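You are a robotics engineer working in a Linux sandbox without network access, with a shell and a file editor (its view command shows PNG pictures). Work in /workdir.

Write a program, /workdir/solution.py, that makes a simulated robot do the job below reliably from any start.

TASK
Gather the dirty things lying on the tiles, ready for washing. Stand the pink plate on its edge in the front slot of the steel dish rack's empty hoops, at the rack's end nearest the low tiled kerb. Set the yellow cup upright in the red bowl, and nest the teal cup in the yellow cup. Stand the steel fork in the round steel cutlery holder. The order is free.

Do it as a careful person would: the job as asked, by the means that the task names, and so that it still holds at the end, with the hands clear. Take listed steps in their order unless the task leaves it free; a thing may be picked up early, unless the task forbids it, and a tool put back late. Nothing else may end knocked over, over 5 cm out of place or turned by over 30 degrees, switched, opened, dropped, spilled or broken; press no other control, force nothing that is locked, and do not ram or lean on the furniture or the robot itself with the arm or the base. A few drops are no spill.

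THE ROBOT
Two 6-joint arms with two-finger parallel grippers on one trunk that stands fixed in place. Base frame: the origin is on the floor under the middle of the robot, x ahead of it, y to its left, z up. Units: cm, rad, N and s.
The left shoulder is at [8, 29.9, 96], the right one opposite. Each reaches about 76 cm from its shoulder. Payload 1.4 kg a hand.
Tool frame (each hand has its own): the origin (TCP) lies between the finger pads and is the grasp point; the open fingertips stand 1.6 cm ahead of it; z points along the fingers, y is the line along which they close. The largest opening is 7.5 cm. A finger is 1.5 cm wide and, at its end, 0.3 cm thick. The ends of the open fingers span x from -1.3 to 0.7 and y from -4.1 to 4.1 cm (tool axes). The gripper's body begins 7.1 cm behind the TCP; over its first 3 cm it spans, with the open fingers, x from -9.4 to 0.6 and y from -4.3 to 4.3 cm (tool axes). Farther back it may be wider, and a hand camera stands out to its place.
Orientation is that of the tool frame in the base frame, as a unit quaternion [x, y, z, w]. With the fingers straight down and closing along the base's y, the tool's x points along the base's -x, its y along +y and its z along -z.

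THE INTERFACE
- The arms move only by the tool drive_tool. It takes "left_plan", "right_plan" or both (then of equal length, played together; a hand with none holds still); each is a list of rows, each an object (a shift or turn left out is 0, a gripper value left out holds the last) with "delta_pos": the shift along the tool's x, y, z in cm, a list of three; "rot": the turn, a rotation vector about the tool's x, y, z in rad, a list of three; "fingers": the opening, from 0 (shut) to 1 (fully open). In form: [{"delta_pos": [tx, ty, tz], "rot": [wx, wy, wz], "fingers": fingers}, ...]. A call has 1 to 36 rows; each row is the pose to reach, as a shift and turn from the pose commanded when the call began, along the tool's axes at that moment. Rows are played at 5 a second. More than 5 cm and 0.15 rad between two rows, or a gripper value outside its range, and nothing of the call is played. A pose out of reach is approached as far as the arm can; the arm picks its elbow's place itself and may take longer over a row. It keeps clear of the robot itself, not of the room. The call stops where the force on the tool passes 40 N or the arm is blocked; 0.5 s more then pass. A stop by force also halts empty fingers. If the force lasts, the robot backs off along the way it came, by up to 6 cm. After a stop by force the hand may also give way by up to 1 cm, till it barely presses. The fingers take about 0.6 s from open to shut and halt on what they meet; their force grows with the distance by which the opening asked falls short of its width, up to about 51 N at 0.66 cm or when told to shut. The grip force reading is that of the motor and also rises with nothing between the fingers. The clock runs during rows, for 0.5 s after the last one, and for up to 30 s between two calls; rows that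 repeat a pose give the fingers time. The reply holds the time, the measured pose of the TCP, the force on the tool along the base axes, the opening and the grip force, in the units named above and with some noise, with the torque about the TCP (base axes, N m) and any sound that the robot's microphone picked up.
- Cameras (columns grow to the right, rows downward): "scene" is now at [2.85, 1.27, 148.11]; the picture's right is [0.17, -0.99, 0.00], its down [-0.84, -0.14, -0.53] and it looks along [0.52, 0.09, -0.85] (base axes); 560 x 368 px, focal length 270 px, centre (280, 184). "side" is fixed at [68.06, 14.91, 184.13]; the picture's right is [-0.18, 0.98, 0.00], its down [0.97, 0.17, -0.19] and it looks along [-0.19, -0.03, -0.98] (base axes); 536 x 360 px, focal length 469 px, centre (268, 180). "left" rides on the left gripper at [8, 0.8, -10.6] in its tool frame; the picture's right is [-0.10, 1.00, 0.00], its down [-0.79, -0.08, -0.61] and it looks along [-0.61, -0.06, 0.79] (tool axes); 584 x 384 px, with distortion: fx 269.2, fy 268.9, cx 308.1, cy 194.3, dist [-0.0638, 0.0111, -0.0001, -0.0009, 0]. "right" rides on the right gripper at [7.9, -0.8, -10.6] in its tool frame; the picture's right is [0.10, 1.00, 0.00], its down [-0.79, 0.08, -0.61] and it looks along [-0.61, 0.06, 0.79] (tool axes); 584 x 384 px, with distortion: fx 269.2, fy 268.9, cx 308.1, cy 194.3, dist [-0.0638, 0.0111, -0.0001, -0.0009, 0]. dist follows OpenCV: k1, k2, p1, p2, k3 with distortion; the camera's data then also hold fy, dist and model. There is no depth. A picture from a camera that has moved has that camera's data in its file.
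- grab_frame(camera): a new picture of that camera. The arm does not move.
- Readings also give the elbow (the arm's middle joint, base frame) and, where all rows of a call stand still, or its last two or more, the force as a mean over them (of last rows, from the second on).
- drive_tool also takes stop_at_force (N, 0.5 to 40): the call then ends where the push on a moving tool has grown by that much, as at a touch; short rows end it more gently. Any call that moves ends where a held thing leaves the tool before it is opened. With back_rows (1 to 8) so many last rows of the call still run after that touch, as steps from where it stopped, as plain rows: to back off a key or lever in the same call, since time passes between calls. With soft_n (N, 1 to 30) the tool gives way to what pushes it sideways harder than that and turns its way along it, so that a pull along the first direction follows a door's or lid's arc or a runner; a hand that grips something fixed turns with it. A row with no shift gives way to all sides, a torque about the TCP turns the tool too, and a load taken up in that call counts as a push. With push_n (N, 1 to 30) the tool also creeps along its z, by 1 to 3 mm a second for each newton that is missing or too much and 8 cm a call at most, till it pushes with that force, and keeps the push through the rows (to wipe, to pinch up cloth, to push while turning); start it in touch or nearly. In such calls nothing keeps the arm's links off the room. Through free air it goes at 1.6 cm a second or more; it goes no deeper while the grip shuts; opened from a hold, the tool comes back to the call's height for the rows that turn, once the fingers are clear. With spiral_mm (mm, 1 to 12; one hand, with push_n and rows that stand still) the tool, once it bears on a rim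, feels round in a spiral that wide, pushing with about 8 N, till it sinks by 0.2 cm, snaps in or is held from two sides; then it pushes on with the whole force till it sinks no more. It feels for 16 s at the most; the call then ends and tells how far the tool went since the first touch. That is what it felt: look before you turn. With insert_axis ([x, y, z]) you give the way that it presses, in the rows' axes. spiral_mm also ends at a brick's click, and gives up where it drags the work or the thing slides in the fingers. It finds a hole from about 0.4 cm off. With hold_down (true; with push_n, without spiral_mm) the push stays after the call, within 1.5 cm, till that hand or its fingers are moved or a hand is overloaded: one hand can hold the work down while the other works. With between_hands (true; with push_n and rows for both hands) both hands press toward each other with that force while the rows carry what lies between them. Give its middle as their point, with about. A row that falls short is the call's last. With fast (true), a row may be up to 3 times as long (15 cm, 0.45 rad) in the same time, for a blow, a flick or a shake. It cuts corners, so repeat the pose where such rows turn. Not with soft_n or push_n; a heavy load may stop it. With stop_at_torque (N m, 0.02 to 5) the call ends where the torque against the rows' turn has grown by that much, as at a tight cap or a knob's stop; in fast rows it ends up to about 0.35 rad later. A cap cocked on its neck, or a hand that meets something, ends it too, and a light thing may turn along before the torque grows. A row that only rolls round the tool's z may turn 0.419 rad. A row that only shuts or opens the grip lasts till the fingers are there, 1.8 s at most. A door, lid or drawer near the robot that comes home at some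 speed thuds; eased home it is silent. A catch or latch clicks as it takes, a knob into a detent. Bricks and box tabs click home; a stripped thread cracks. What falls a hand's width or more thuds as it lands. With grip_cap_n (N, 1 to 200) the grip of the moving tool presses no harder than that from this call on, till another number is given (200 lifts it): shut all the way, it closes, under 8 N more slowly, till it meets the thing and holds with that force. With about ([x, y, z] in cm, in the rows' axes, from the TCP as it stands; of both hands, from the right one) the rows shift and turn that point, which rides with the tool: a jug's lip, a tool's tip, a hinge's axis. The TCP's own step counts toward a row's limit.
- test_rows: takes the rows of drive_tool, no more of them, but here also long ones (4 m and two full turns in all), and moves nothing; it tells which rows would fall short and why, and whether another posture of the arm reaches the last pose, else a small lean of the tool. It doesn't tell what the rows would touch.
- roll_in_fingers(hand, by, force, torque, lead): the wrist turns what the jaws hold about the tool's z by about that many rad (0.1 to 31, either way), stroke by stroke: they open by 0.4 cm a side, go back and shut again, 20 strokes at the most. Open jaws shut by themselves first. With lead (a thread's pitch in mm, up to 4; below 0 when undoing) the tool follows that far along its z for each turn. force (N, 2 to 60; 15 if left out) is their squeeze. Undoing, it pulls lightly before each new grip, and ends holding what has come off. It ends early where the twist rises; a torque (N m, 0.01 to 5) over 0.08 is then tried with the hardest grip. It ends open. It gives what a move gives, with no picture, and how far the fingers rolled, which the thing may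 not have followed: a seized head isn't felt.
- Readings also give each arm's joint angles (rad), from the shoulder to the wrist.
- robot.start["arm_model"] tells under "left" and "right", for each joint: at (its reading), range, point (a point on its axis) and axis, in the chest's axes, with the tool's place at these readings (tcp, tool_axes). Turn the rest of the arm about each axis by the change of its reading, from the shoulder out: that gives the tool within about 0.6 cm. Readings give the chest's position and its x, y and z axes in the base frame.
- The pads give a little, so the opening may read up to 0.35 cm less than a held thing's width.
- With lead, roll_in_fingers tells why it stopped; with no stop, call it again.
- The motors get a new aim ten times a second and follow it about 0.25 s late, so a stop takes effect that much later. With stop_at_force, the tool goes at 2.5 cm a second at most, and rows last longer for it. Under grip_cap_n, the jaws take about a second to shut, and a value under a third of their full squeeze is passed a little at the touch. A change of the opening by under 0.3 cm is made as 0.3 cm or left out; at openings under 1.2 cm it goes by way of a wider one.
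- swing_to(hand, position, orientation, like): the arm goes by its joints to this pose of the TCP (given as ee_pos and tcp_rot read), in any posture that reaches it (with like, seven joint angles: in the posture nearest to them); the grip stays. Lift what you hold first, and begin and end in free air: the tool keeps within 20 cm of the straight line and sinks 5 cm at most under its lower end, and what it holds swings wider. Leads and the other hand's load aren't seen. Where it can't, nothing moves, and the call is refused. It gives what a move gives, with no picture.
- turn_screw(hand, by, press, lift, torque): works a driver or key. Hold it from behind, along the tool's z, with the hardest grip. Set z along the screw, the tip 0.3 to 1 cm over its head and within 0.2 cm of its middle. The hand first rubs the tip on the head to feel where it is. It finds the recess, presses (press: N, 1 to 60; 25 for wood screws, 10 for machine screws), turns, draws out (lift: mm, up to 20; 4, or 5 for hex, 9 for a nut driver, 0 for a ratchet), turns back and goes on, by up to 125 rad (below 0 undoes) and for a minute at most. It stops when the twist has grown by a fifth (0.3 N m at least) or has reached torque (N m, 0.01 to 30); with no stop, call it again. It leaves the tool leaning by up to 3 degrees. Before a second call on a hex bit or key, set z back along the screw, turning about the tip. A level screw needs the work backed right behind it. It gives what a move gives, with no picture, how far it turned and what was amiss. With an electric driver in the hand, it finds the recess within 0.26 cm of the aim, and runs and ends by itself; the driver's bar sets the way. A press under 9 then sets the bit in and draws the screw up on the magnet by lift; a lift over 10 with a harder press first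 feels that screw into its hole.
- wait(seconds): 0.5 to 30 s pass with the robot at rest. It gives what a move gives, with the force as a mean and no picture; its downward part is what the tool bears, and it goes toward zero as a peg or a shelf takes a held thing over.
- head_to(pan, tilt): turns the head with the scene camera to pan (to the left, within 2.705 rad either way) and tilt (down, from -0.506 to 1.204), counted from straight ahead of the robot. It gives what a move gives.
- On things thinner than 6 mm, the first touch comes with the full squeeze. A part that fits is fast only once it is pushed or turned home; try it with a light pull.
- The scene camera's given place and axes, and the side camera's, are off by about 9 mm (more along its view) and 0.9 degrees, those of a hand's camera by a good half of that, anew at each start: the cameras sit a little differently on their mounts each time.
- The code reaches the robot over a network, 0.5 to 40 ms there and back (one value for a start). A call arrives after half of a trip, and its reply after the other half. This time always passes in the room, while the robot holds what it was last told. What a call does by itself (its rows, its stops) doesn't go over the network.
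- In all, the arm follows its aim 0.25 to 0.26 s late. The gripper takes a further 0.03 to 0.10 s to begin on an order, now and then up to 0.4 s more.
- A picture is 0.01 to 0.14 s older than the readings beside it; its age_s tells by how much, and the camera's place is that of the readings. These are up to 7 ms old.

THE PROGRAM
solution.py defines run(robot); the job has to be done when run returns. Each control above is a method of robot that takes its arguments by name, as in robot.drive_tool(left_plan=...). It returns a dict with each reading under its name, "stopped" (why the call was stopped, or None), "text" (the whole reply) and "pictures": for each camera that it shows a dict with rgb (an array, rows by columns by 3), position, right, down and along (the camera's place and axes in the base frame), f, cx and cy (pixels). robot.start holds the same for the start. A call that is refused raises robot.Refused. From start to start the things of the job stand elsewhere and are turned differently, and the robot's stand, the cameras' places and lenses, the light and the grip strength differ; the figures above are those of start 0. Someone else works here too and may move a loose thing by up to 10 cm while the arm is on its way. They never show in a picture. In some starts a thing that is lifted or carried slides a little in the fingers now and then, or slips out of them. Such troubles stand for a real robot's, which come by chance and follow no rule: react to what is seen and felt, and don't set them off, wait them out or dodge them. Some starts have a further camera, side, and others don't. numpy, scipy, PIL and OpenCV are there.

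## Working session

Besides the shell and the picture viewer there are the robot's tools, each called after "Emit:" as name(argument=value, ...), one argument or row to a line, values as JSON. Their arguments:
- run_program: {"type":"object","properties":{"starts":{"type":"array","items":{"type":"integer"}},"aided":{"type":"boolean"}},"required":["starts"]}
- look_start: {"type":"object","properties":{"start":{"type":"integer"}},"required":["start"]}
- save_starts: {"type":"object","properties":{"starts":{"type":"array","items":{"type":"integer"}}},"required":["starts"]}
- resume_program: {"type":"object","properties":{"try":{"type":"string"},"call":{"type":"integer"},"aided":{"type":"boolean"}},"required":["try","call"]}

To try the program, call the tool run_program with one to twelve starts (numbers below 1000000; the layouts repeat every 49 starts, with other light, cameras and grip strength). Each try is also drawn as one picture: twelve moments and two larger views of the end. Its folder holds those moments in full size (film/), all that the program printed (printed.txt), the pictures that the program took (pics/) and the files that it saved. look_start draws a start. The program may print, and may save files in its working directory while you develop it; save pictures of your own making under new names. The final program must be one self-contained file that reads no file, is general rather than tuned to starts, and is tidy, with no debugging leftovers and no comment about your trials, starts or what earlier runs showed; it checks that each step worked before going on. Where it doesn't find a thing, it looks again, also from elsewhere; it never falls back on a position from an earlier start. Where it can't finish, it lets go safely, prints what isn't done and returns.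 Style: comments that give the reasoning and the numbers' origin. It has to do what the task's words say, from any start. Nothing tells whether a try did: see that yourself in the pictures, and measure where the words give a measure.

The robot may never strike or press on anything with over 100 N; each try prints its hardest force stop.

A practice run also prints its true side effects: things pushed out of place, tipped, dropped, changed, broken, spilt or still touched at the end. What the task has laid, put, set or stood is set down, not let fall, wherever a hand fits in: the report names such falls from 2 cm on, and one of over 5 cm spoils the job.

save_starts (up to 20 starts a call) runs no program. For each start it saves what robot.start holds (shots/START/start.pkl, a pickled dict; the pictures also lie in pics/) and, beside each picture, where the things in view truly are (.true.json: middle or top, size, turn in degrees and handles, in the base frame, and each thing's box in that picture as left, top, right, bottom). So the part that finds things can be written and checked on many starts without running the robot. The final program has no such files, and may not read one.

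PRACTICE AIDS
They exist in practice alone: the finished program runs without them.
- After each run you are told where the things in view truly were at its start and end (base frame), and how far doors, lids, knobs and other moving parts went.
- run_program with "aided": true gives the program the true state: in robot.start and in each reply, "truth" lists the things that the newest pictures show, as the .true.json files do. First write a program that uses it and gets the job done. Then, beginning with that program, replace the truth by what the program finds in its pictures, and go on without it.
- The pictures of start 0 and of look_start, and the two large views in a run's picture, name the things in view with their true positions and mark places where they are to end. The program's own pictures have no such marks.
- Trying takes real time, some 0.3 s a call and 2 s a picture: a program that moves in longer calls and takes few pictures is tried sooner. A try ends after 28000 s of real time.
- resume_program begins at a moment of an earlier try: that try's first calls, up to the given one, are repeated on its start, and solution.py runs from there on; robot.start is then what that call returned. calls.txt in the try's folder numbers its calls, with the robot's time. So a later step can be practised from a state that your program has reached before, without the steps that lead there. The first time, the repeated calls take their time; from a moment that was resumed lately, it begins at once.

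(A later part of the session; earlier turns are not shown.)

```bash
cd /workdir; cat > dump.py <<'E'
import pickle,json,glob,os
import numpy as np
for i in range(40):
    s=pickle.load(open(f'shots/{i}/start.pkl','rb'))
    T={}
    for f in glob.glob(f'shots/{i}/pics/*.true.json'):
        for t in json.load(open(f))['things']: T[t['name']]=t
    o=f'{i:2d} '
    for n in ['pink plate','left front plate slot','yellow cup','teal cup','red bowl','fork','spoon holder']:
        t=T.get(n)
        if t is None: o+=' None';continue
        p=t.get('centre',t.get('top'))
        o+=f"|{n[:4]} {p[0]:5.1f} {p[1]:5.1f}"+(f" {p[2]:4.1f}" if n in('pink plate',) else '')+(f" {t['yaw']:4.0f}" if n in('fork','left front plate slot') else '')
    print(o, list(s['pictures']).count('side'))
print()
for i in range(40):
    s=pickle.load(open(f'shots/{i}/start.pkl','rb'))
    T={}
    for f in glob.glob(f'shots/{i}/pics/*.true.json'):
        for t in json.load(open(f))['things']: T[t['name']]=t
    print(i,[T[n]['size'] for n in T if n in ['pink plate','left front plate slot','yellow cup','teal cup','red bowl','fork','spoon holder']], len(T), s['left_ee_pos'],s['right_ee_pos'],s['head pan, tilt'],s['chest position'],round(s['pictures']['scene']['f']),s['pictures']['scene']['rgb'].shape,s['pictures']['left']['rgb'].shape,s['pictures']['left']['f'])
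E
python3 dump.py
python3 - <<'E'
from PIL import Image
import pickle
for k in range(4):
    im=Image.new('RGB',(560*3,368*4))
    for j in range(12):
        i=k*12+j
        if i>=40: break
        s=pickle.load(open(f'/workdir/shots/{i}/start.pkl','rb'))
        im.paste(Image.fromarray(s['pictures']['scene']['rgb']),(560*(j%3),368*(j//3)))
    im.save(f'/workdir/m{k}.png')
E
```

```text
 0 |pink  45.9  31.4 76.7|left  72.2  46.6  -47|yell  63.2  20.2|teal  53.2  13.5|red   27.0  19.3|fork  55.3 -11.5  115|spoo  69.0   5.0 1
 1 |pink  49.1  15.3 76.7|left  75.4  11.5  -86|yell  49.0 -10.8|teal  38.6  -5.5|red   24.5  21.1|fork  24.9 -14.4  134|spoo  47.0 -23.2 1
 2 |pink  54.7 -17.8 76.7|left  83.0 -26.8  -92|yell  58.0 -39.1|teal  48.1 -42.1|red   32.0 -12.3|fork  30.3 -51.7  110|spoo  50.8 -62.5 1
 3 |pink  46.5  23.5 76.7|left  76.5  19.4  -85|yell  50.1   5.5|teal  39.3   2.7|red   26.9  18.8|fork  28.1 -10.9  103 None 1
 4 |pink  53.2   0.9 76.7|left  78.6  -5.4  -88|yell  54.7 -19.7|teal  39.3 -22.3|red   28.6  -7.2|fork  28.8 -36.6  110|spoo  49.2 -32.0 1
 5 |pink  44.3  49.1 76.7|left  69.5  66.0  -43|yell  62.2  39.0|teal  51.6  33.8|red   32.1  30.7|fork  54.0  12.1  -97|spoo  67.6  25.3 1
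 6 |pink  51.8  13.0 76.7|left  79.2   7.8  -93|yell  53.9  -4.0|teal  34.7   1.8|red   28.9  18.6|fork  27.2 -22.8  106|spoo  46.9 -27.7 1
 7 |pink  51.5  11.7 76.7|left  77.9   2.8  -92|yell  52.9  -9.5|teal  42.3  -8.9|red   27.0  10.1|fork  23.3 -18.7   66|spoo  46.5 -21.2 1
 8 |pink  50.8  20.1 76.7|left  79.5  10.4  -96|yell  53.7  -0.3|teal  43.4   2.6|red   28.4  16.5|fork  27.7  -5.7  137|spoo  45.8 -13.7 1
 9 |pink  55.3  28.4 76.7|left  82.1  23.1  -83|yell  59.2   7.1|teal  46.0   1.1|red   32.2  24.4|fork  34.9   0.9  -92|spoo  55.4 -13.4 1
10 |pink  52.2  35.1 76.7|left  75.1  49.8  -46|yell  63.6  19.1|teal  54.1  11.8|red   28.0  23.0|fork  42.6   7.0  -45|spoo  70.6  10.4 1
11 |pink  50.5  29.2 76.7|left  80.3  23.8  -88|yell  53.5   9.2|teal  40.6  12.5|red   29.1  28.6|fork  32.2  -5.3 -155|spoo  51.2  -5.0 1
12 |pink  44.6  38.9 76.7|left  70.2  55.1  -45|yell  60.8  25.8|teal  51.1  20.0|red   32.4  21.3|fork  59.7  -0.6 -150|spoo  66.6  15.7 1
13 |pink  49.6  22.7 76.7|left  76.1  34.3  -52|yell  65.0   8.7|teal  52.1  -2.5|red   32.0   8.5|fork  51.1 -13.6  -54|spoo  72.9 -11.6 1
14 |pink  52.8  25.3 76.7|left  79.4  19.2  -90|yell  50.4   7.8|teal  41.0   8.1|red   27.8  23.9|fork  31.8 -13.1   33|spoo  48.6  -5.3 1
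15 |pink  49.9  18.2 76.7|left  76.2  11.5  -87|yell  52.3  -2.8|teal  41.4  -0.5|red   26.4  24.5|fork  25.4  -6.2  -31|spoo  46.8 -15.1 1
16 |pink  51.0  40.8 76.7|left  78.7  35.5  -86|yell  55.1  20.6|teal  33.8  15.1|red   28.4  34.3|fork  24.5  13.0   83|spoo  49.9   8.2 1
17 |pink  45.5  28.6 76.7|left  71.6  44.0  -46|yell  58.0  15.6|teal  50.4   8.7|red   29.8  13.3|fork  55.1 -12.3  -75|spoo  71.3   1.8 1
18 |pink  45.1  35.9 76.7|left  66.2  52.6  -38|yell  58.4  20.4|teal  51.6  12.4 None|fork  51.5  -1.7  166|spoo  67.7  13.9 1
19 |pink  51.8  20.0 76.7|left  78.3  13.9  -90|yell  53.8   0.6|teal  42.8   0.2|red   28.1   9.4|fork  34.3 -19.3  114|spoo  48.4 -13.6 1
20 |pink  55.8  20.2 76.7|left  81.7  18.0  -84|yell  58.7   2.2|teal  46.1  -0.4|red   31.2   6.0|fork  36.3 -21.5  -44|spoo  54.0 -10.4 1
21 |pink  56.6  32.1 76.7|left  81.8  24.8  -88|yell  57.7  10.7|teal  43.4  12.5|red   29.8  31.8|fork  31.2 -10.1   53|spoo  52.6  -4.5 1
22 |pink  48.0  26.9 76.7|left  78.1  22.9  -85|yell  54.8   7.4|teal  41.8   7.9|red   28.4  22.0|fork  27.9  -4.3  138|spoo  50.3  -6.6 1
23 |pink  49.3  25.8 76.7|left  78.2  21.1  -86|yell  54.7   6.2|teal  44.8   3.4|red   25.8  27.7|fork  26.7  -1.2   90 None 1
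24 |pink  53.4  16.7 76.7|left  80.6  11.0  -89|yell  51.7  -0.2|teal  34.1  -1.1|red   30.3  21.8|fork  31.8 -20.1 -141|spoo  51.2 -20.0 1
25 |pink  52.6  30.0 76.7|left  82.6  26.3  -84|yell  53.9  12.6|teal  43.0  10.7|red   33.0  25.0|fork  30.5  -1.2   79|spoo  55.9   0.1 1
26 |pink  50.0  16.2 76.7|left  81.0  11.8  -88|yell  56.9  -2.4|teal  43.4  -1.2|red   29.2  18.9|fork  36.3 -22.7   69|spoo  51.1 -16.3 1
27 |pink  50.8   9.1 76.7|left  79.3   7.0  -84|yell  56.2  -8.7|teal  45.3  -8.2|red   26.9  13.7|fork  30.8 -22.9   96|spoo  51.5 -21.2 1
28 |pink  54.7  26.1 76.7|left  82.3  18.2  -93|yell  57.1   6.2|teal  45.2   7.8|red   31.1  23.8|fork  33.2  -5.1  102|spoo  52.1  -4.3 1
29 |pink  48.3  28.0 76.7|left  72.9  40.9  -48|yell  58.1  13.0|teal  56.5  -2.4|red   26.5  17.1|fork  49.6 -13.1  -51|spoo  66.8   1.8 1
30 |pink  50.9  25.9 76.7|left  78.3  22.4  -84|yell  55.2   6.7|teal  38.6   0.6|red   28.0  17.1|fork  30.6 -13.3 -147|spoo  52.4 -11.3 1
31 |pink  54.0 -10.3 76.7|left  80.8 -14.3  -87|yell  56.9 -28.7|teal  47.8 -31.1|red   30.9  -8.4|fork  30.4 -32.1  115 None 1
32 |pink  55.1  21.2 76.7|left  80.7  12.3  -95|yell  55.2   1.2|teal  42.3   1.6|red   31.1  23.1|fork  27.7  -9.3  -80|spoo  48.2 -10.3 1
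33 |pink  51.7  30.9 76.7|left  82.4  25.2  -85|yell  59.0   9.9|teal  47.8   8.1|red   30.9  27.8|fork  32.4   4.1  -26|spoo  54.2  -7.7 1
34 |pink  53.7 -37.0 76.7|left  68.7 -59.9 -132|yell  41.7 -53.1|teal  23.5 -50.9|red   39.7 -16.6|fork   9.2 -46.7 -121|spoo  22.4 -66.5 1
35 |pink  51.3  23.0 76.7|left  77.0  16.6  -88|yell  52.9   2.6|teal  35.3   3.7|red   27.3  18.8|fork  27.8  -5.8  -97|spoo  48.2 -13.7 1
36 |pink  49.2  11.8 76.7|left  74.7   6.3  -91|yell  49.9  -6.5|teal  36.3  -7.3|red   26.2  16.8|fork  26.5 -26.5  -12|spoo  44.6 -23.6 1
37 |pink  51.5  26.9 76.7|left  74.7  38.4  -50|yell  60.1   9.1|teal  54.2  -2.1|red   31.2  10.6|fork  47.9 -12.8  -61|spoo  67.7   0.9 1
38 |pink  53.5  22.6 76.7|left  77.8  20.8  -84|yell  54.8   5.0|teal  32.2   4.1|red   29.2  22.4|fork  37.6 -13.3 -105|spoo  50.4 -10.6 1
39 |pink  50.8   6.3 76.7|left  76.1  -1.2  -97|yell  46.8 -13.5|teal  36.1  -8.4|red   28.6  16.3|fork  20.5 -18.4   79|spoo  42.3 -26.3 1

0 [[21.4, 20.9, 3.5], [21.6, 4.8], [7.4, 7.2, 8.0], [7.4, 7.2, 8.0], [19.5, 2.5, 2.2], [6.6, 6.6], [15.8, 15.4, 6.5]] 9 [27.36, 28.31, 103.36] [39.65, -30.33, 88.39] [0.169, 1.012] [-0.0, 0.01, 96.0] 270 (368, 560, 3) (384, 584, 3) 269.2
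1 [[21.4, 20.9, 3.5], [21.6, 4.8], [7.4, 7.2, 8.0], [7.4, 7.2, 8.0], [19.5, 2.5, 2.2], [6.6, 6.6], [15.8, 15.4, 6.5]] 15 [39.87, 29.96, 88.52] [39.86, -29.9, 88.57] [-0.019, 0.967] [0.0, 0.02, 96.01] 278 (368, 560, 3) (384, 584, 3) 269.2
2 [[21.4, 20.9, 3.5], [21.6, 4.8], [7.4, 7.2, 8.0], [7.4, 7.2, 8.0], [19.5, 2.5, 2.2], [6.6, 6.6], [15.8, 15.4, 6.5]] 11 [31.1, 30.01, 103.27] [25.57, -37.36, 103.35] [-0.531, 0.897] [-0.01, -0.0, 95.98] 216 (368, 560, 3) (384, 584, 3) 269.2
3 [[21.4, 20.9, 3.5], [21.6, 4.8], [7.4, 7.2, 8.0], [7.4, 7.2, 8.0], [19.5, 2.5, 2.2], [15.8, 15.4, 6.5]] 12 [23.14, 48.4, 103.26] [30.72, -30.0, 88.45] [0.042, 0.909] [-0.03, -0.03, 96.01] 262 (368, 560, 3) (384, 584, 3) 269.2
4 [[21.4, 20.9, 3.5], [21.6, 4.8], [7.4, 7.2, 8.0], [7.4, 7.2, 8.0], [19.5, 2.5, 2.2], [6.6, 6.6], [15.8, 15.4, 6.5]] 10 [30.57, 29.99, 103.3] [29.4, -26.22, 103.37] [-0.536, 1.15] [0.01, -0.0, 96.0] 210 (368, 560, 3) (384, 584, 3) 269.2
5 [[21.4, 20.9, 3.5], [21.6, 4.8], [7.4, 7.2, 8.0], [7.4, 7.2, 8.0], [19.5, 2.5, 2.2], [6.6, 6.6], [15.8, 15.4, 6.5]] 9 [26.02, 37.31, 103.38] [39.74, -30.24, 88.44] [0.499, 0.796] [-0.0, 0.02, 96.0] 236 (368, 560, 3) (384, 584, 3) 269.2
6 [[21.4, 20.9, 3.5], [21.6, 4.8], [7.4, 7.2, 8.0], [7.4, 7.2, 8.0], [19.5, 2.5, 2.2], [6.6, 6.6], [15.8, 15.4, 6.5]] 10 [39.74, 29.91, 88.47] [24.55, -12.72, 103.67] [-0.017, 0.962] [0.02, 0.01, 95.99] 247 (368, 560, 3) (384, 584, 3) 269.2
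7 [[21.4, 20.9, 3.5], [21.6, 4.8], [7.4, 7.2, 8.0], [7.4, 7.2, 8.0], [19.5, 2.5, 2.2], [6.6, 6.6], [15.8, 15.4, 6.5]] 11 [30.54, 29.97, 103.31] [27.6, -18.48, 103.35] [-0.34, 1.051] [0.01, -0.02, 95.99] 236 (368, 560, 3) (384, 584, 3) 269.2
8 [[21.4, 20.9, 3.5], [21.6, 4.8], [7.4, 7.2, 8.0], [7.4, 7.2, 8.0], [19.5, 2.5, 2.2], [6.6, 6.6], [15.8, 15.4, 6.5]] 16 [39.66, 30.09, 88.67] [39.79, -29.94, 88.57] [0.426, 1.007] [0.0, 0.0, 96.0] 248 (368, 560, 3) (384, 584, 3) 269.2
9 [[21.4, 20.9, 3.5], [21.6, 4.8], [7.4, 7.2, 8.0], [7.4, 7.2, 8.0], [19.5, 2.5, 2.2], [6.6, 6.6], [15.8, 15.4, 6.5]] 13 [22.81, 48.76, 103.26] [39.62, -29.92, 88.41] [0.445, 0.881] [0.02, -0.0, 96.01] 216 (368, 560, 3) (384, 584, 3) 269.2
10 [[21.4, 20.9, 3.5], [21.6, 4.8], [7.4, 7.2, 8.0], [7.4, 7.2, 8.0], [19.5, 2.5, 2.2], [6.6, 6.6], [15.8, 15.4, 6.5]] 9 [19.41, 52.37, 103.31] [39.75, -30.31, 88.44] [0.089, 1.047] [0.02, 0.0, 95.99] 279 (368, 560, 3) (384, 584, 3) 269.2
11 [[21.4, 20.9, 3.5], [21.6, 4.8], [7.4, 7.2, 8.0], [7.4, 7.2, 8.0], [19.5, 2.5, 2.2], [6.6, 6.6], [15.8, 15.4, 6.5]] 13 [21.11, 50.52, 103.32] [39.55, -29.97, 88.5] [0.18, 0.927] [0.0, -0.0, 96.01] 284 (368, 560, 3) (384, 584, 3) 269.2
12 [[21.4, 20.9, 3.5], [21.6, 4.8], [7.4, 7.2, 8.0], [7.4, 7.2, 8.0], [19.5, 2.5, 2.2], [6.6, 6.6], [15.8, 15.4, 6.5]] 9 [27.99, 35.73, 103.41] [39.79, -29.7, 88.47] [0.45, 0.909] [0.0, 0.0, 95.98] 233 (368, 560, 3) (384, 584, 3) 269.2
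13 [[21.4, 20.9, 3.5], [21.6, 4.8], [7.4, 7.2, 8.0], [7.4, 7.2, 8.0], [19.5, 2.5, 2.2], [6.6, 6.6], [15.8, 15.4, 6.5]] 11 [24.24, 47.79, 103.31] [39.64, -29.97, 88.42] [0.021, 1.002] [-0.01, 0.02, 95.98] 271 (368, 560, 3) (384, 584, 3) 269.2
14 [[21.4, 20.9, 3.5], [21.6, 4.8], [7.4, 7.2, 8.0], [7.4, 7.2, 8.0], [19.5, 2.5, 2.2], [6.6, 6.6], [15.8, 15.4, 6.5]] 14 [30.3, 25.24, 103.37] [39.8, -29.89, 88.44] [0.178, 0.953] [0.0, 0.01, 95.98] 250 (368, 560, 3) (384, 584, 3) 269.2
15 [[21.4, 20.9, 3.5], [21.6, 4.8], [7.4, 7.2, 8.0], [7.4, 7.2, 8.0], [19.5, 2.5, 2.2], [6.6, 6.6], [15.8, 15.4, 6.5]] 15 [39.65, 29.75, 88.52] [39.32, -29.97, 88.39] [0.288, 1.042] [0.02, -0.0, 96.0] 231 (368, 560, 3) (384, 584, 3) 269.2
16 [[21.4, 20.9, 3.5], [21.6, 4.8], [7.4, 7.2, 8.0], [7.4, 7.2, 8.0], [19.5, 2.5, 2.2], [6.6, 6.6], [15.8, 15.4, 6.5]] 13 [26.58, 37.08, 103.36] [29.24, -37.79, 88.42] [0.375, 1.018] [0.02, -0.01, 96.01] 235 (368, 560, 3) (384, 584, 3) 269.2
17 [[21.4, 20.9, 3.5], [21.6, 4.8], [7.4, 7.2, 8.0], [7.4, 7.2, 8.0], [19.5, 2.5, 2.2], [6.6, 6.6], [15.8, 15.4, 6.5]] 9 [29.5, 26.12, 103.38] [39.7, -30.31, 88.42] [0.077, 1.073] [0.01, 0.01, 96.0] 269 (368, 560, 3) (384, 584, 3) 269.2
18 [[21.4, 20.9, 3.5], [21.6, 4.8], [7.4, 7.2, 8.0], [7.4, 7.2, 8.0], [19.5, 2.5, 2.2], [6.6, 6.6]] 9 [18.8, 51.88, 103.16] [39.79, -30.35, 88.46] [0.408, 0.935] [-0.01, 0.01, 96.0] 280 (368, 560, 3) (384, 584, 3) 269.2
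19 [[21.4, 20.9, 3.5], [21.6, 4.8], [7.4, 7.2, 8.0], [7.4, 7.2, 8.0], [19.5, 2.5, 2.2], [6.6, 6.6], [15.8, 15.4, 6.5]] 15 [39.69, 30.18, 88.66] [39.77, -30.32, 88.56] [0.241, 0.96] [-0.01, -0.01, 96.0] 256 (368, 560, 3) (384, 584, 3) 269.2
20 [[21.4, 20.9, 3.5], [21.6, 4.8], [7.4, 7.2, 8.0], [7.4, 7.2, 8.0], [19.5, 2.5, 2.2], [6.6, 6.6], [15.8, 15.4, 6.5]] 10 [39.73, 29.96, 88.5] [24.72, -12.29, 103.72] [-0.244, 0.997] [-0.01, -0.01, 96.0] 288 (368, 560, 3) (384, 584, 3) 269.2
21 [[21.4, 20.9, 3.5], [21.6, 4.8], [7.4, 7.2, 8.0], [7.4, 7.2, 8.0], [19.5, 2.5, 2.2], [6.6, 6.6], [15.8, 15.4, 6.5]] 15 [28.93, 26.55, 103.38] [39.66, -29.43, 88.63] [-0.009, 1.07] [0.0, -0.01, 96.03] 238 (368, 560, 3) (384, 584, 3) 269.2
22 [[21.4, 20.9, 3.5], [21.6, 4.8], [7.4, 7.2, 8.0], [7.4, 7.2, 8.0], [19.5, 2.5, 2.2], [6.6, 6.6], [15.8, 15.4, 6.5]] 13 [21.68, 49.49, 103.31] [40.06, -30.44, 88.64] [-0.014, 0.991] [0.01, -0.0, 96.01] 287 (368, 560, 3) (384, 584, 3) 269.2
23 [[21.4, 20.9, 3.5], [21.6, 4.8], [7.4, 7.2, 8.0], [7.4, 7.2, 8.0], [19.5, 2.5, 2.2], [15.8, 15.4, 6.5]] 12 [22.46, 49.66, 103.3] [39.95, -30.84, 88.54] [0.267, 0.929] [0.0, 0.02, 95.99] 239 (368, 560, 3) (384, 584, 3) 269.2
24 [[21.4, 20.9, 3.5], [21.6, 4.8], [7.4, 7.2, 8.0], [7.4, 7.2, 8.0], [19.5, 2.5, 2.2], [6.6, 6.6], [15.8, 15.4, 6.5]] 14 [39.69, 30.07, 88.46] [39.84, -30.35, 88.45] [-0.342, 1.138] [-0.0, -0.0, 95.99] 210 (368, 560, 3) (384, 584, 3) 269.2
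25 [[21.4, 20.9, 3.5], [21.6, 4.8], [7.4, 7.2, 8.0], [7.4, 7.2, 8.0], [19.5, 2.5, 2.2], [6.6, 6.6], [15.8, 15.4, 6.5]] 13 [20.66, 50.85, 103.28] [30.57, -30.03, 88.45] [0.035, 1.002] [0.01, 0.01, 96.01] 233 (368, 560, 3) (384, 584, 3) 269.2
26 [[21.4, 20.9, 3.5], [21.6, 4.8], [7.4, 7.2, 8.0], [7.4, 7.2, 8.0], [19.5, 2.5, 2.2], [6.6, 6.6], [15.8, 15.4, 6.5]] 13 [39.74, 30.09, 88.55] [39.78, -30.32, 88.47] [-0.038, 1.033] [0.03, 0.0, 96.0] 220 (368, 560, 3) (384, 584, 3) 269.2
27 [[21.4, 20.9, 3.5], [21.6, 4.8], [7.4, 7.2, 8.0], [7.4, 7.2, 8.0], [19.5, 2.5, 2.2], [6.6, 6.6], [15.8, 15.4, 6.5]] 10 [30.29, 30.11, 103.29] [23.14, -14.32, 103.42] [-0.227, 1.026] [-0.01, 0.02, 96.01] 212 (368, 560, 3) (384, 584, 3) 269.2
28 [[21.4, 20.9, 3.5], [21.6, 4.8], [7.4, 7.2, 8.0], [7.4, 7.2, 8.0], [19.5, 2.5, 2.2], [6.6, 6.6], [15.8, 15.4, 6.5]] 14 [22.23, 49.12, 103.25] [39.65, -29.88, 87.4] [0.511, 0.885] [-0.01, 0.01, 95.99] 235 (368, 560, 3) (384, 584, 3) 269.2
29 [[21.4, 20.9, 3.5], [21.6, 4.8], [7.4, 7.2, 8.0], [7.4, 7.2, 8.0], [19.5, 2.5, 2.2], [6.6, 6.6], [15.8, 15.4, 6.5]] 11 [22.76, 49.69, 103.26] [39.69, -30.06, 88.44] [-0.014, 0.962] [-0.0, 0.01, 96.0] 253 (368, 560, 3) (384, 584, 3) 269.2
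30 [[21.4, 20.9, 3.5], [21.6, 4.8], [7.4, 7.2, 8.0], [7.4, 7.2, 8.0], [19.5, 2.5, 2.2], [6.6, 6.6], [15.8, 15.4, 6.5]] 14 [23.84, 48.58, 103.23] [30.63, -29.93, 88.45] [-0.084, 1.117] [-0.01, 0.01, 96.01] 215 (368, 560, 3) (384, 584, 3) 269.2
31 [[21.4, 20.9, 3.5], [21.6, 4.8], [7.4, 7.2, 8.0], [7.4, 7.2, 8.0], [19.5, 2.5, 2.2], [15.8, 15.4, 6.5]] 9 [30.57, 30.0, 103.32] [27.18, -28.34, 103.38] [-0.702, 1.107] [0.01, 0.0, 96.0] 234 (368, 560, 3) (384, 584, 3) 269.2
32 [[21.4, 20.9, 3.5], [21.6, 4.8], [7.4, 7.2, 8.0], [7.4, 7.2, 8.0], [19.5, 2.5, 2.2], [6.6, 6.6], [15.8, 15.4, 6.5]] 13 [24.22, 47.64, 103.3] [30.64, -30.0, 88.44] [-0.059, 0.86] [0.01, -0.0, 96.01] 243 (368, 560, 3) (384, 584, 3) 269.2
33 [[21.4, 20.9, 3.5], [21.6, 4.8], [7.4, 7.2, 8.0], [7.4, 7.2, 8.0], [19.5, 2.5, 2.2], [6.6, 6.6], [15.8, 15.4, 6.5]] 12 [21.37, 50.2, 103.42] [30.7, -30.17, 88.48] [0.604, 0.904] [-0.0, 0.01, 96.0] 218 (368, 560, 3) (384, 584, 3) 269.2
34 [[21.4, 20.9, 3.5], [21.6, 4.8], [7.4, 7.2, 8.0], [7.4, 7.2, 8.0], [19.5, 2.5, 2.2], [6.6, 6.6], [15.8, 15.4, 6.5]] 10 [30.63, 29.97, 103.35] [26.96, -31.8, 103.38] [-0.684, 0.939] [-0.01, -0.0, 96.01] 257 (368, 560, 3) (384, 584, 3) 269.2
35 [[21.4, 20.9, 3.5], [21.6, 4.8], [7.4, 7.2, 8.0], [7.4, 7.2, 8.0], [19.5, 2.5, 2.2], [6.6, 6.6], [15.8, 15.4, 6.5]] 13 [23.68, 48.0, 103.33] [30.57, -30.24, 88.43] [0.171, 1.012] [-0.0, -0.01, 96.0] 214 (368, 560, 3) (384, 584, 3) 269.2
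36 [[21.4, 20.9, 3.5], [21.6, 4.8], [7.4, 7.2, 8.0], [7.4, 7.2, 8.0], [19.5, 2.5, 2.2], [6.6, 6.6], [15.8, 15.4, 6.5]] 10 [31.16, 29.79, 103.29] [23.06, -14.7, 103.43] [0.133, 1.058] [-0.01, -0.01, 96.01] 284 (368, 560, 3) (384, 584, 3) 269.2
37 [[21.4, 20.9, 3.5], [21.6, 4.8], [7.4, 7.2, 8.0], [7.4, 7.2, 8.0], [19.5, 2.5, 2.2], [6.6, 6.6], [15.8, 15.4, 6.5]] 11 [23.36, 48.72, 103.21] [39.8, -30.09, 88.43] [0.007, 0.93] [-0.0, -0.01, 96.0] 264 (368, 560, 3) (384, 584, 3) 269.2
38 [[21.4, 20.9, 3.5], [21.6, 4.8], [7.4, 7.2, 8.0], [7.4, 7.2, 8.0], [19.5, 2.5, 2.2], [6.6, 6.6], [15.8, 15.4, 6.5]] 13 [23.38, 48.35, 103.25] [30.66, -30.0, 88.46] [0.075, 1.009] [-0.0, 0.01, 95.98] 238 (368, 560, 3) (384, 584, 3) 269.2
39 [[21.4, 20.9, 3.5], [21.6, 4.8], [7.4, 7.2, 8.0], [7.4, 7.2, 8.0], [19.5, 2.5, 2.2], [6.6, 6.6], [15.8, 15.4, 6.5]] 10 [30.62, 29.88, 103.3] [23.77, -12.99, 103.42] [-0.077, 0.962] [0.01, -0.01, 96.0] 230 (368, 560, 3) (384, 584, 3) 269.2
```

View /workdir/m0.png

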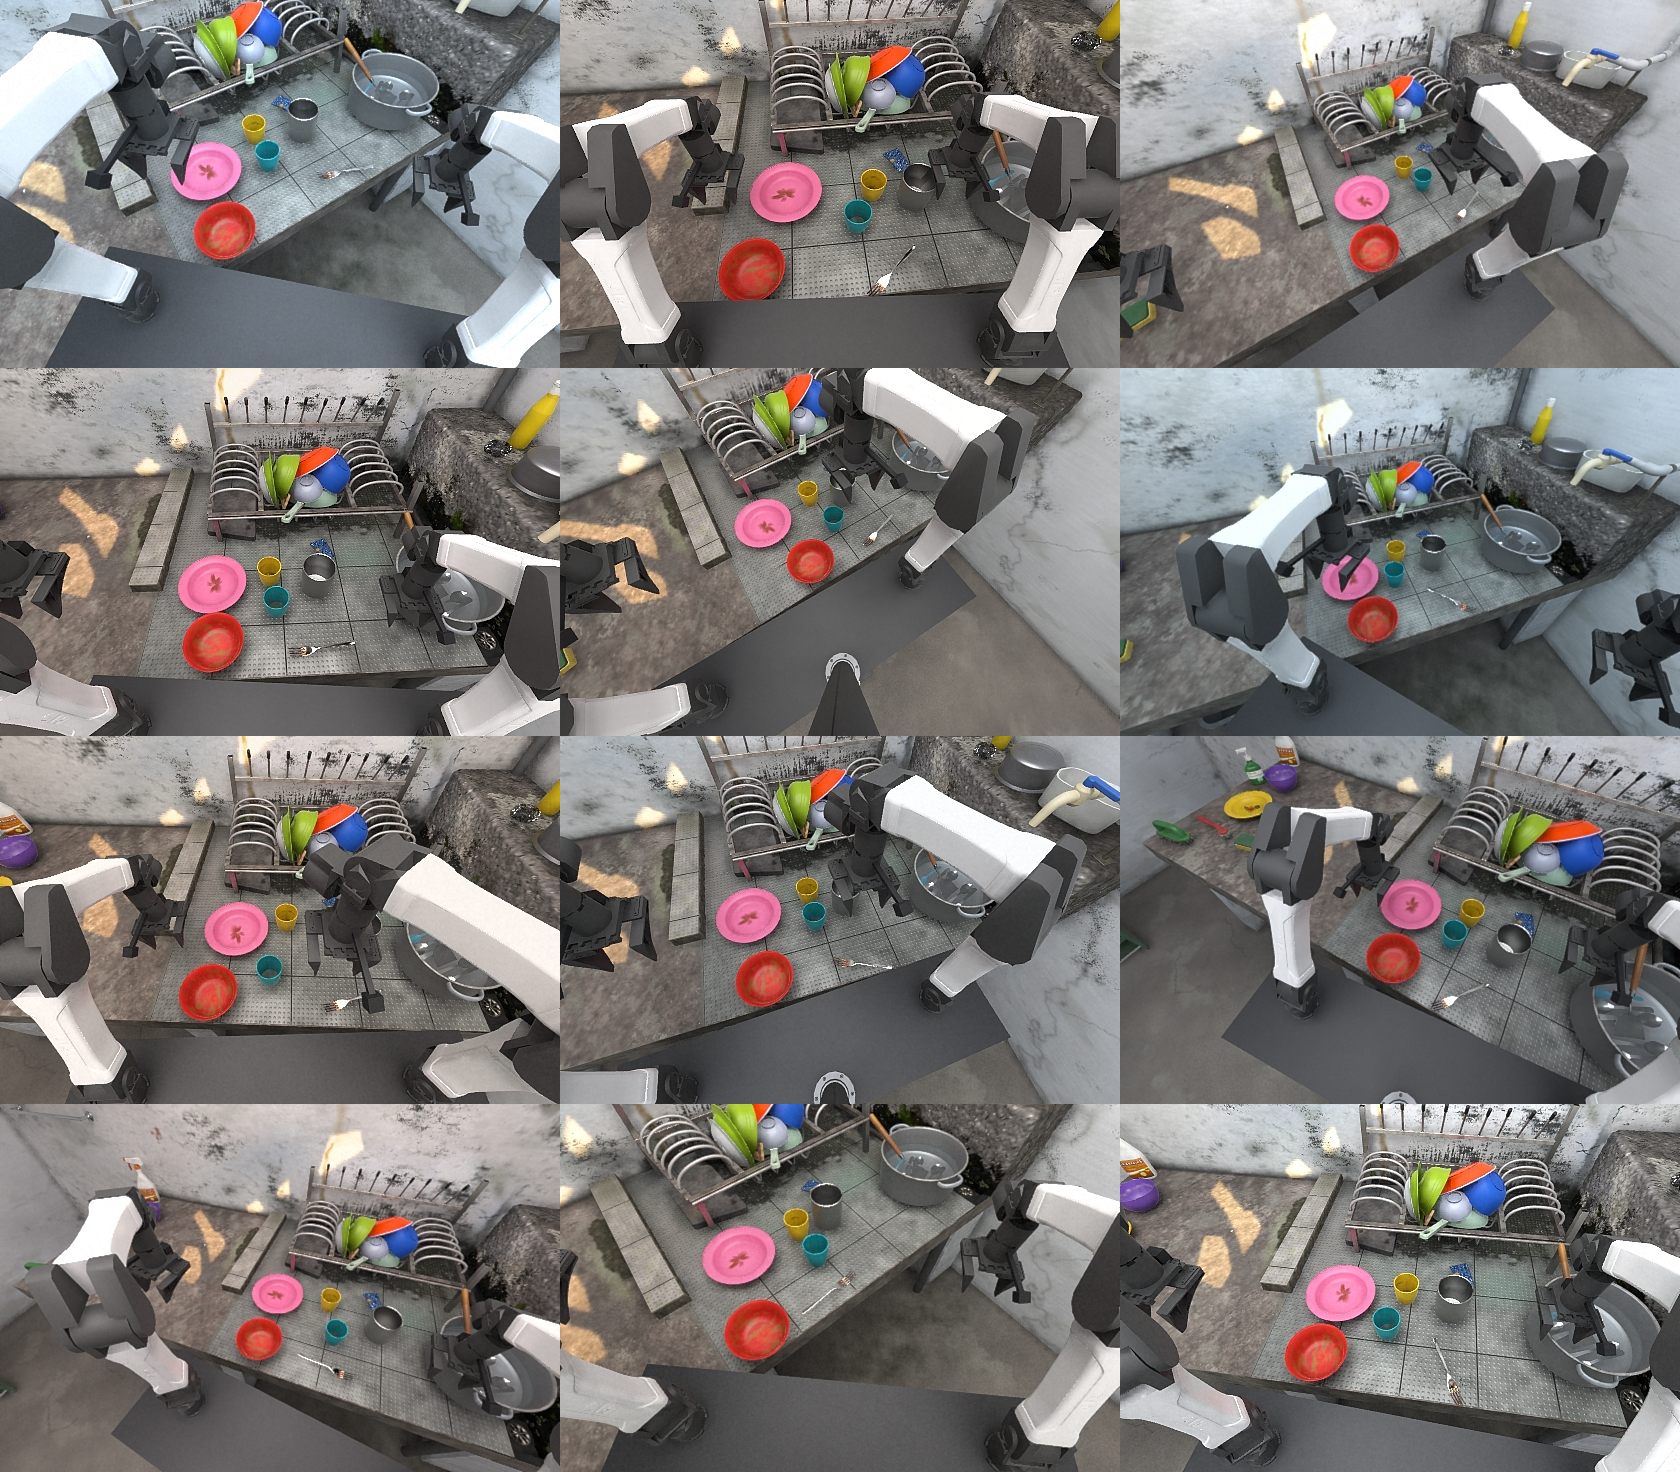

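```bash
cd /workdir; python3 - <<'E'
from PIL import Image
import pickle
s=pickle.load(open(f'/workdir/shots/1/start.pkl','rb'))
Image.fromarray(s['pictures']['scene']['rgb']).crop((130,0,440,300)).resize((1240,1200),Image.LANCZOS).save('a.png')
im=Image.new('RGB',(536*3,360*4))
for i in range(12):
    s=pickle.load(open(f'/workdir/shots/{i}/start.pkl','rb'))
    print(i,s['pictures']['side']['rgb'].shape,s['pictures']['side']['position'],s['pictures']['side']['along'],s['pictures']['side']['f'], s['pictures']['scene']['position'])
    im.paste(Image.fromarray(s['pictures']['side']['rgb']),(536*(i%3),360*(i//3)))
im.save('b.png')
E
cat shots/1/pics/000_scene.true.json | python3 -m json.tool --compact; cat shots/8/pics/000_scene.true.json
```

```text
0 (360, 536, 3) [ 68.06  14.91 184.13] [-0.1916 -0.0345 -0.9809] 468.6 [  2.85   1.27 148.11]
1 (360, 536, 3) [ 21.47  -3.57 176.31] [ 0.2389  0.0401 -0.9702] 403.1 [ 3.2900e+00 -1.4000e-01  1.4846e+02]
2 (360, 536, 3) [ 78.64 -23.56 191.28] [-0.2575  0.0202 -0.9661] 428.4 [  2.62  -4.24 149.02]
3 (360, 536, 3) [ 11.98  20.26 176.77] [ 0.3025 -0.1699 -0.9379] 494.5 [  3.68   0.35 148.93]
4 (360, 536, 3) [ 24.28  15.97 178.44] [ 0.2361 -0.2849 -0.929 ] 494.5 [  0.98  -3.31 147.14]
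5 (360, 536, 3) [ 34.57 -23.2  221.09] [ 0.0859  0.4031 -0.9111] 494.5 [  3.28   4.29 149.9 ]
6 (360, 536, 3) [ 59.36  -3.86 178.16] [-0.1505 -0.0196 -0.9884] 340.9 [ 3.330e+00 -1.400e-01  1.485e+02]
7 (360, 536, 3) [ 68.16   1.02 178.66] [-0.2276 -0.0337 -0.9732] 402.7 [  2.26  -2.43 147.82]
8 (360, 536, 3) [ 18.69  -8.86 171.68] [ 0.3126  0.116  -0.9428] 408.3 [  2.32   3.14 148.14]
9 (360, 536, 3) [ 22.16  18.94 182.53] [ 0.249  -0.1317 -0.9595] 494.5 [  3.05   3.64 149.16]
10 (360, 536, 3) [ 42.22  33.58 195.45] [ 0.1151 -0.1537 -0.9814] 494.5 [  2.68   0.65 147.85]
11 (360, 536, 3) [ 22.48  -2.48 184.08] [ 0.1078  0.1748 -0.9787] 388.0 [  3.44   1.46 148.78]
{"time_s":0.0,"things":[{"name":"pink plate","centre":[49.1,15.3,76.7],"size":[21.4,20.9,3.5],"yaw":-1.0,"tilt":0,"foot_top_z":[75.0,78.5],"box":[190,162,262,222]},{"name":"left front plate slot","top":[75.4,11.5,84.5],"size":[21.6,4.8],"yaw":-86.0},{"name":"yellow cup","centre":[49.0,-10.8,79.0],"size":[7.4,7.2,8.0],"yaw":-73.0,"tilt":0,"foot_top_z":[75.0,83.0],"box":[301,169,327,201]},{"name":"dirty bowl","top":[24.5,21.1,76.0],"size":[7.8,7.8],"yaw":96.0},{"name":"teal cup","centre":[38.6,-5.5,79.0],"size":[7.4,7.2,8.0],"yaw":5.0,"tilt":0,"foot_top_z":[75.0,83.0],"box":[284,200,312,233]},{"name":"dirty cup","top":[49.0,-10.8,75.6],"size":[4.0,4.0],"yaw":-73.0},{"name":"fork","centre":[24.9,-14.4,76.1],"size":[19.5,2.5,2.2],"yaw":134.0,"tilt":0,"foot_top_z":[75.0,77.2],"handles":[[26.8,-16.4,75.7]],"box":[307,245,356,297]},{"name":"spoon holder","top":[47.0,-23.2,75.4],"size":[6.6,6.6],"yaw":1.0},{"name":"steel spoon holder","centre":[47.0,-23.2,80.8],"size":[10.0,9.8,11.5],"yaw":1.0,"tilt":0,"foot_top_z":[75.0,86.5],"box":[337,163,375,211]},{"name":"red bowl","centre":[24.5,21.1,78.2],"size":[15.8,15.4,6.5],"yaw":96.0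,"tilt":0,"foot_top_z":[75.0,81.5],"box":[158,238,225,301]},{"name":"steel wok turner","centre":[53.0,-49.5,85.1],"size":[31.7,7.6,1.9],"yaw":-153.0,"tilt":39,"foot_top_z":[74.5,95.7],"box":[432,130,451,179]},{"name":"big wash pot","centre":[44.5,-53.9,81.3],"size":[28.4,35.9,12.6],"yaw":-99.0,"tilt":0,"foot_top_z":[75.0,87.6],"box":[409,136,476,243]},{"name":"blue scouring sponge","centre":[62.0,-20.8,75.9],"corners":[[66.9,-21.6,75.4],[64.7,-16.6,75.4],[56.9,-20.8,75.9],[58.8,-24.3,75.4]],"top_z":77.1,"box":[323,148,350,173]},{"name":"small white bowl","centre":[77.3,-14.0,92.6],"size":[11.4,11.4,5.2],"yaw":15.0,"tilt":169,"foot_top_z":[88.5,96.7],"box":[301,78,336,110]},{"name":"mint green pan","centre":[76.0,-13.5,88.8],"size":[36.6,20.8,5.7],"yaw":157.0,"tilt":163,"foot_top_z":[80.2,97.4],"box":[295,90,350,133]}]}
{"time_s": 0.0, "things": [{"name": "pink plate", "centre": [50.8, 20.1, 76.7], "size": [21.4, 20.9, 3.5], "yaw": -96.0, "tilt": 0, "foot_top_z": [75.0, 78.5], "box": [260, 144, 321, 193]}, {"name": "left front plate slot", "top": [79.5, 10.4, 84.5], "size": [21.6, 4.8], "yaw": -96.0}, {"name": "yellow cup", "centre": [53.7, -0.3, 79.0], "size": [7.4, 7.2, 8.0], "yaw": -96.0, "tilt": 0, "foot_top_z": [75.0, 83.0], "box": [339, 163, 365, 192]}, {"name": "dirty bowl", "top": [28.4, 16.5, 76.0], "size": [7.8, 7.8], "yaw": -19.0}, {"name": "teal cup", "centre": [43.4, 2.6, 79.0], "size": [7.4, 7.2, 8.0], "yaw": -124.0, "tilt": 0, "foot_top_z": [75.0, 83.0], "box": [322, 184, 347, 213]}, {"name": "dirty cup", "top": [53.7, -0.3, 75.6], "size": [4.0, 4.0], "yaw": -96.0}, {"name": "fork", "centre": [27.7, -5.7, 76.1], "size": [19.5, 2.5, 2.2], "yaw": 137.0, "tilt": 0, "foot_top_z": [75.0, 77.2], "handles": [[29.7, -7.6, 75.7]], "box": [311, 246, 369, 275]}, {"name":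 "spoon holder", "top": [45.8, -13.7, 75.4], "size": [6.6, 6.6], "yaw": 22.0}, {"name": "steel wok turner", "centre": [46.5, -45.6, 85.1], "size": [31.7, 7.6, 1.9], "yaw": -163.0, "tilt": 39, "foot_top_z": [74.5, 95.7], "box": [508, 207, 528, 267]}, {"name": "steel spoon holder", "centre": [45.8, -13.7, 80.8], "size": [10.0, 9.8, 11.5], "yaw": 22.0, "tilt": 0, "foot_top_z": [75.0, 86.5], "box": [366, 187, 413, 232]}, {"name": "red bowl", "centre": [28.4, 16.5, 78.2], "size": [15.8, 15.4, 6.5], "yaw": -19.0, "tilt": 0, "foot_top_z": [75.0, 81.5], "box": [246, 197, 300, 247]}, {"name": "big wash pot", "centre": [37.3, -48.5, 81.3], "size": [28.4, 35.9, 12.6], "yaw": -109.0, "tilt": 0, "foot_top_z": [75.0, 87.6], "box": [450, 225, 560, 344]}, {"name": "blue scouring sponge", "centre": [60.4, -19.0, 75.9], "corners": [[65.2, -20.6, 75.4], [63.8, -15.4, 75.4], [55.4, -18.1, 75.9], [56.7, -21.8, 75.4]], "top_z": 77.1, "box": [395, 176, 414, 201]}, {"name": "small white bowl", "centre": [76.7, -15.1, 92.6], "size": [11.4, 11.4, 5.2], "yaw": 5.0, "tilt": 169, "foot_top_z": [88.5, 96.7], "box": [402, 107, 440, 137]}, {"name": "mint green pan", "centre": [75.5, -14.3, 88.8], "size": [36.6, 20.8, 5.7], "yaw": 147.0, "tilt": 163, "foot_top_z": [80.2, 97.4], "box": [378, 108, 453, 150]}, {"name": "blue bowl", "centre": [81.8, -26.2, 94.7], "size": [15.7, 15.7, 7.6], "yaw": -20.0, "tilt": 143, "foot_top_z": [86.4, 102.9], "box": [437, 98, 484, 141]}]}
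```

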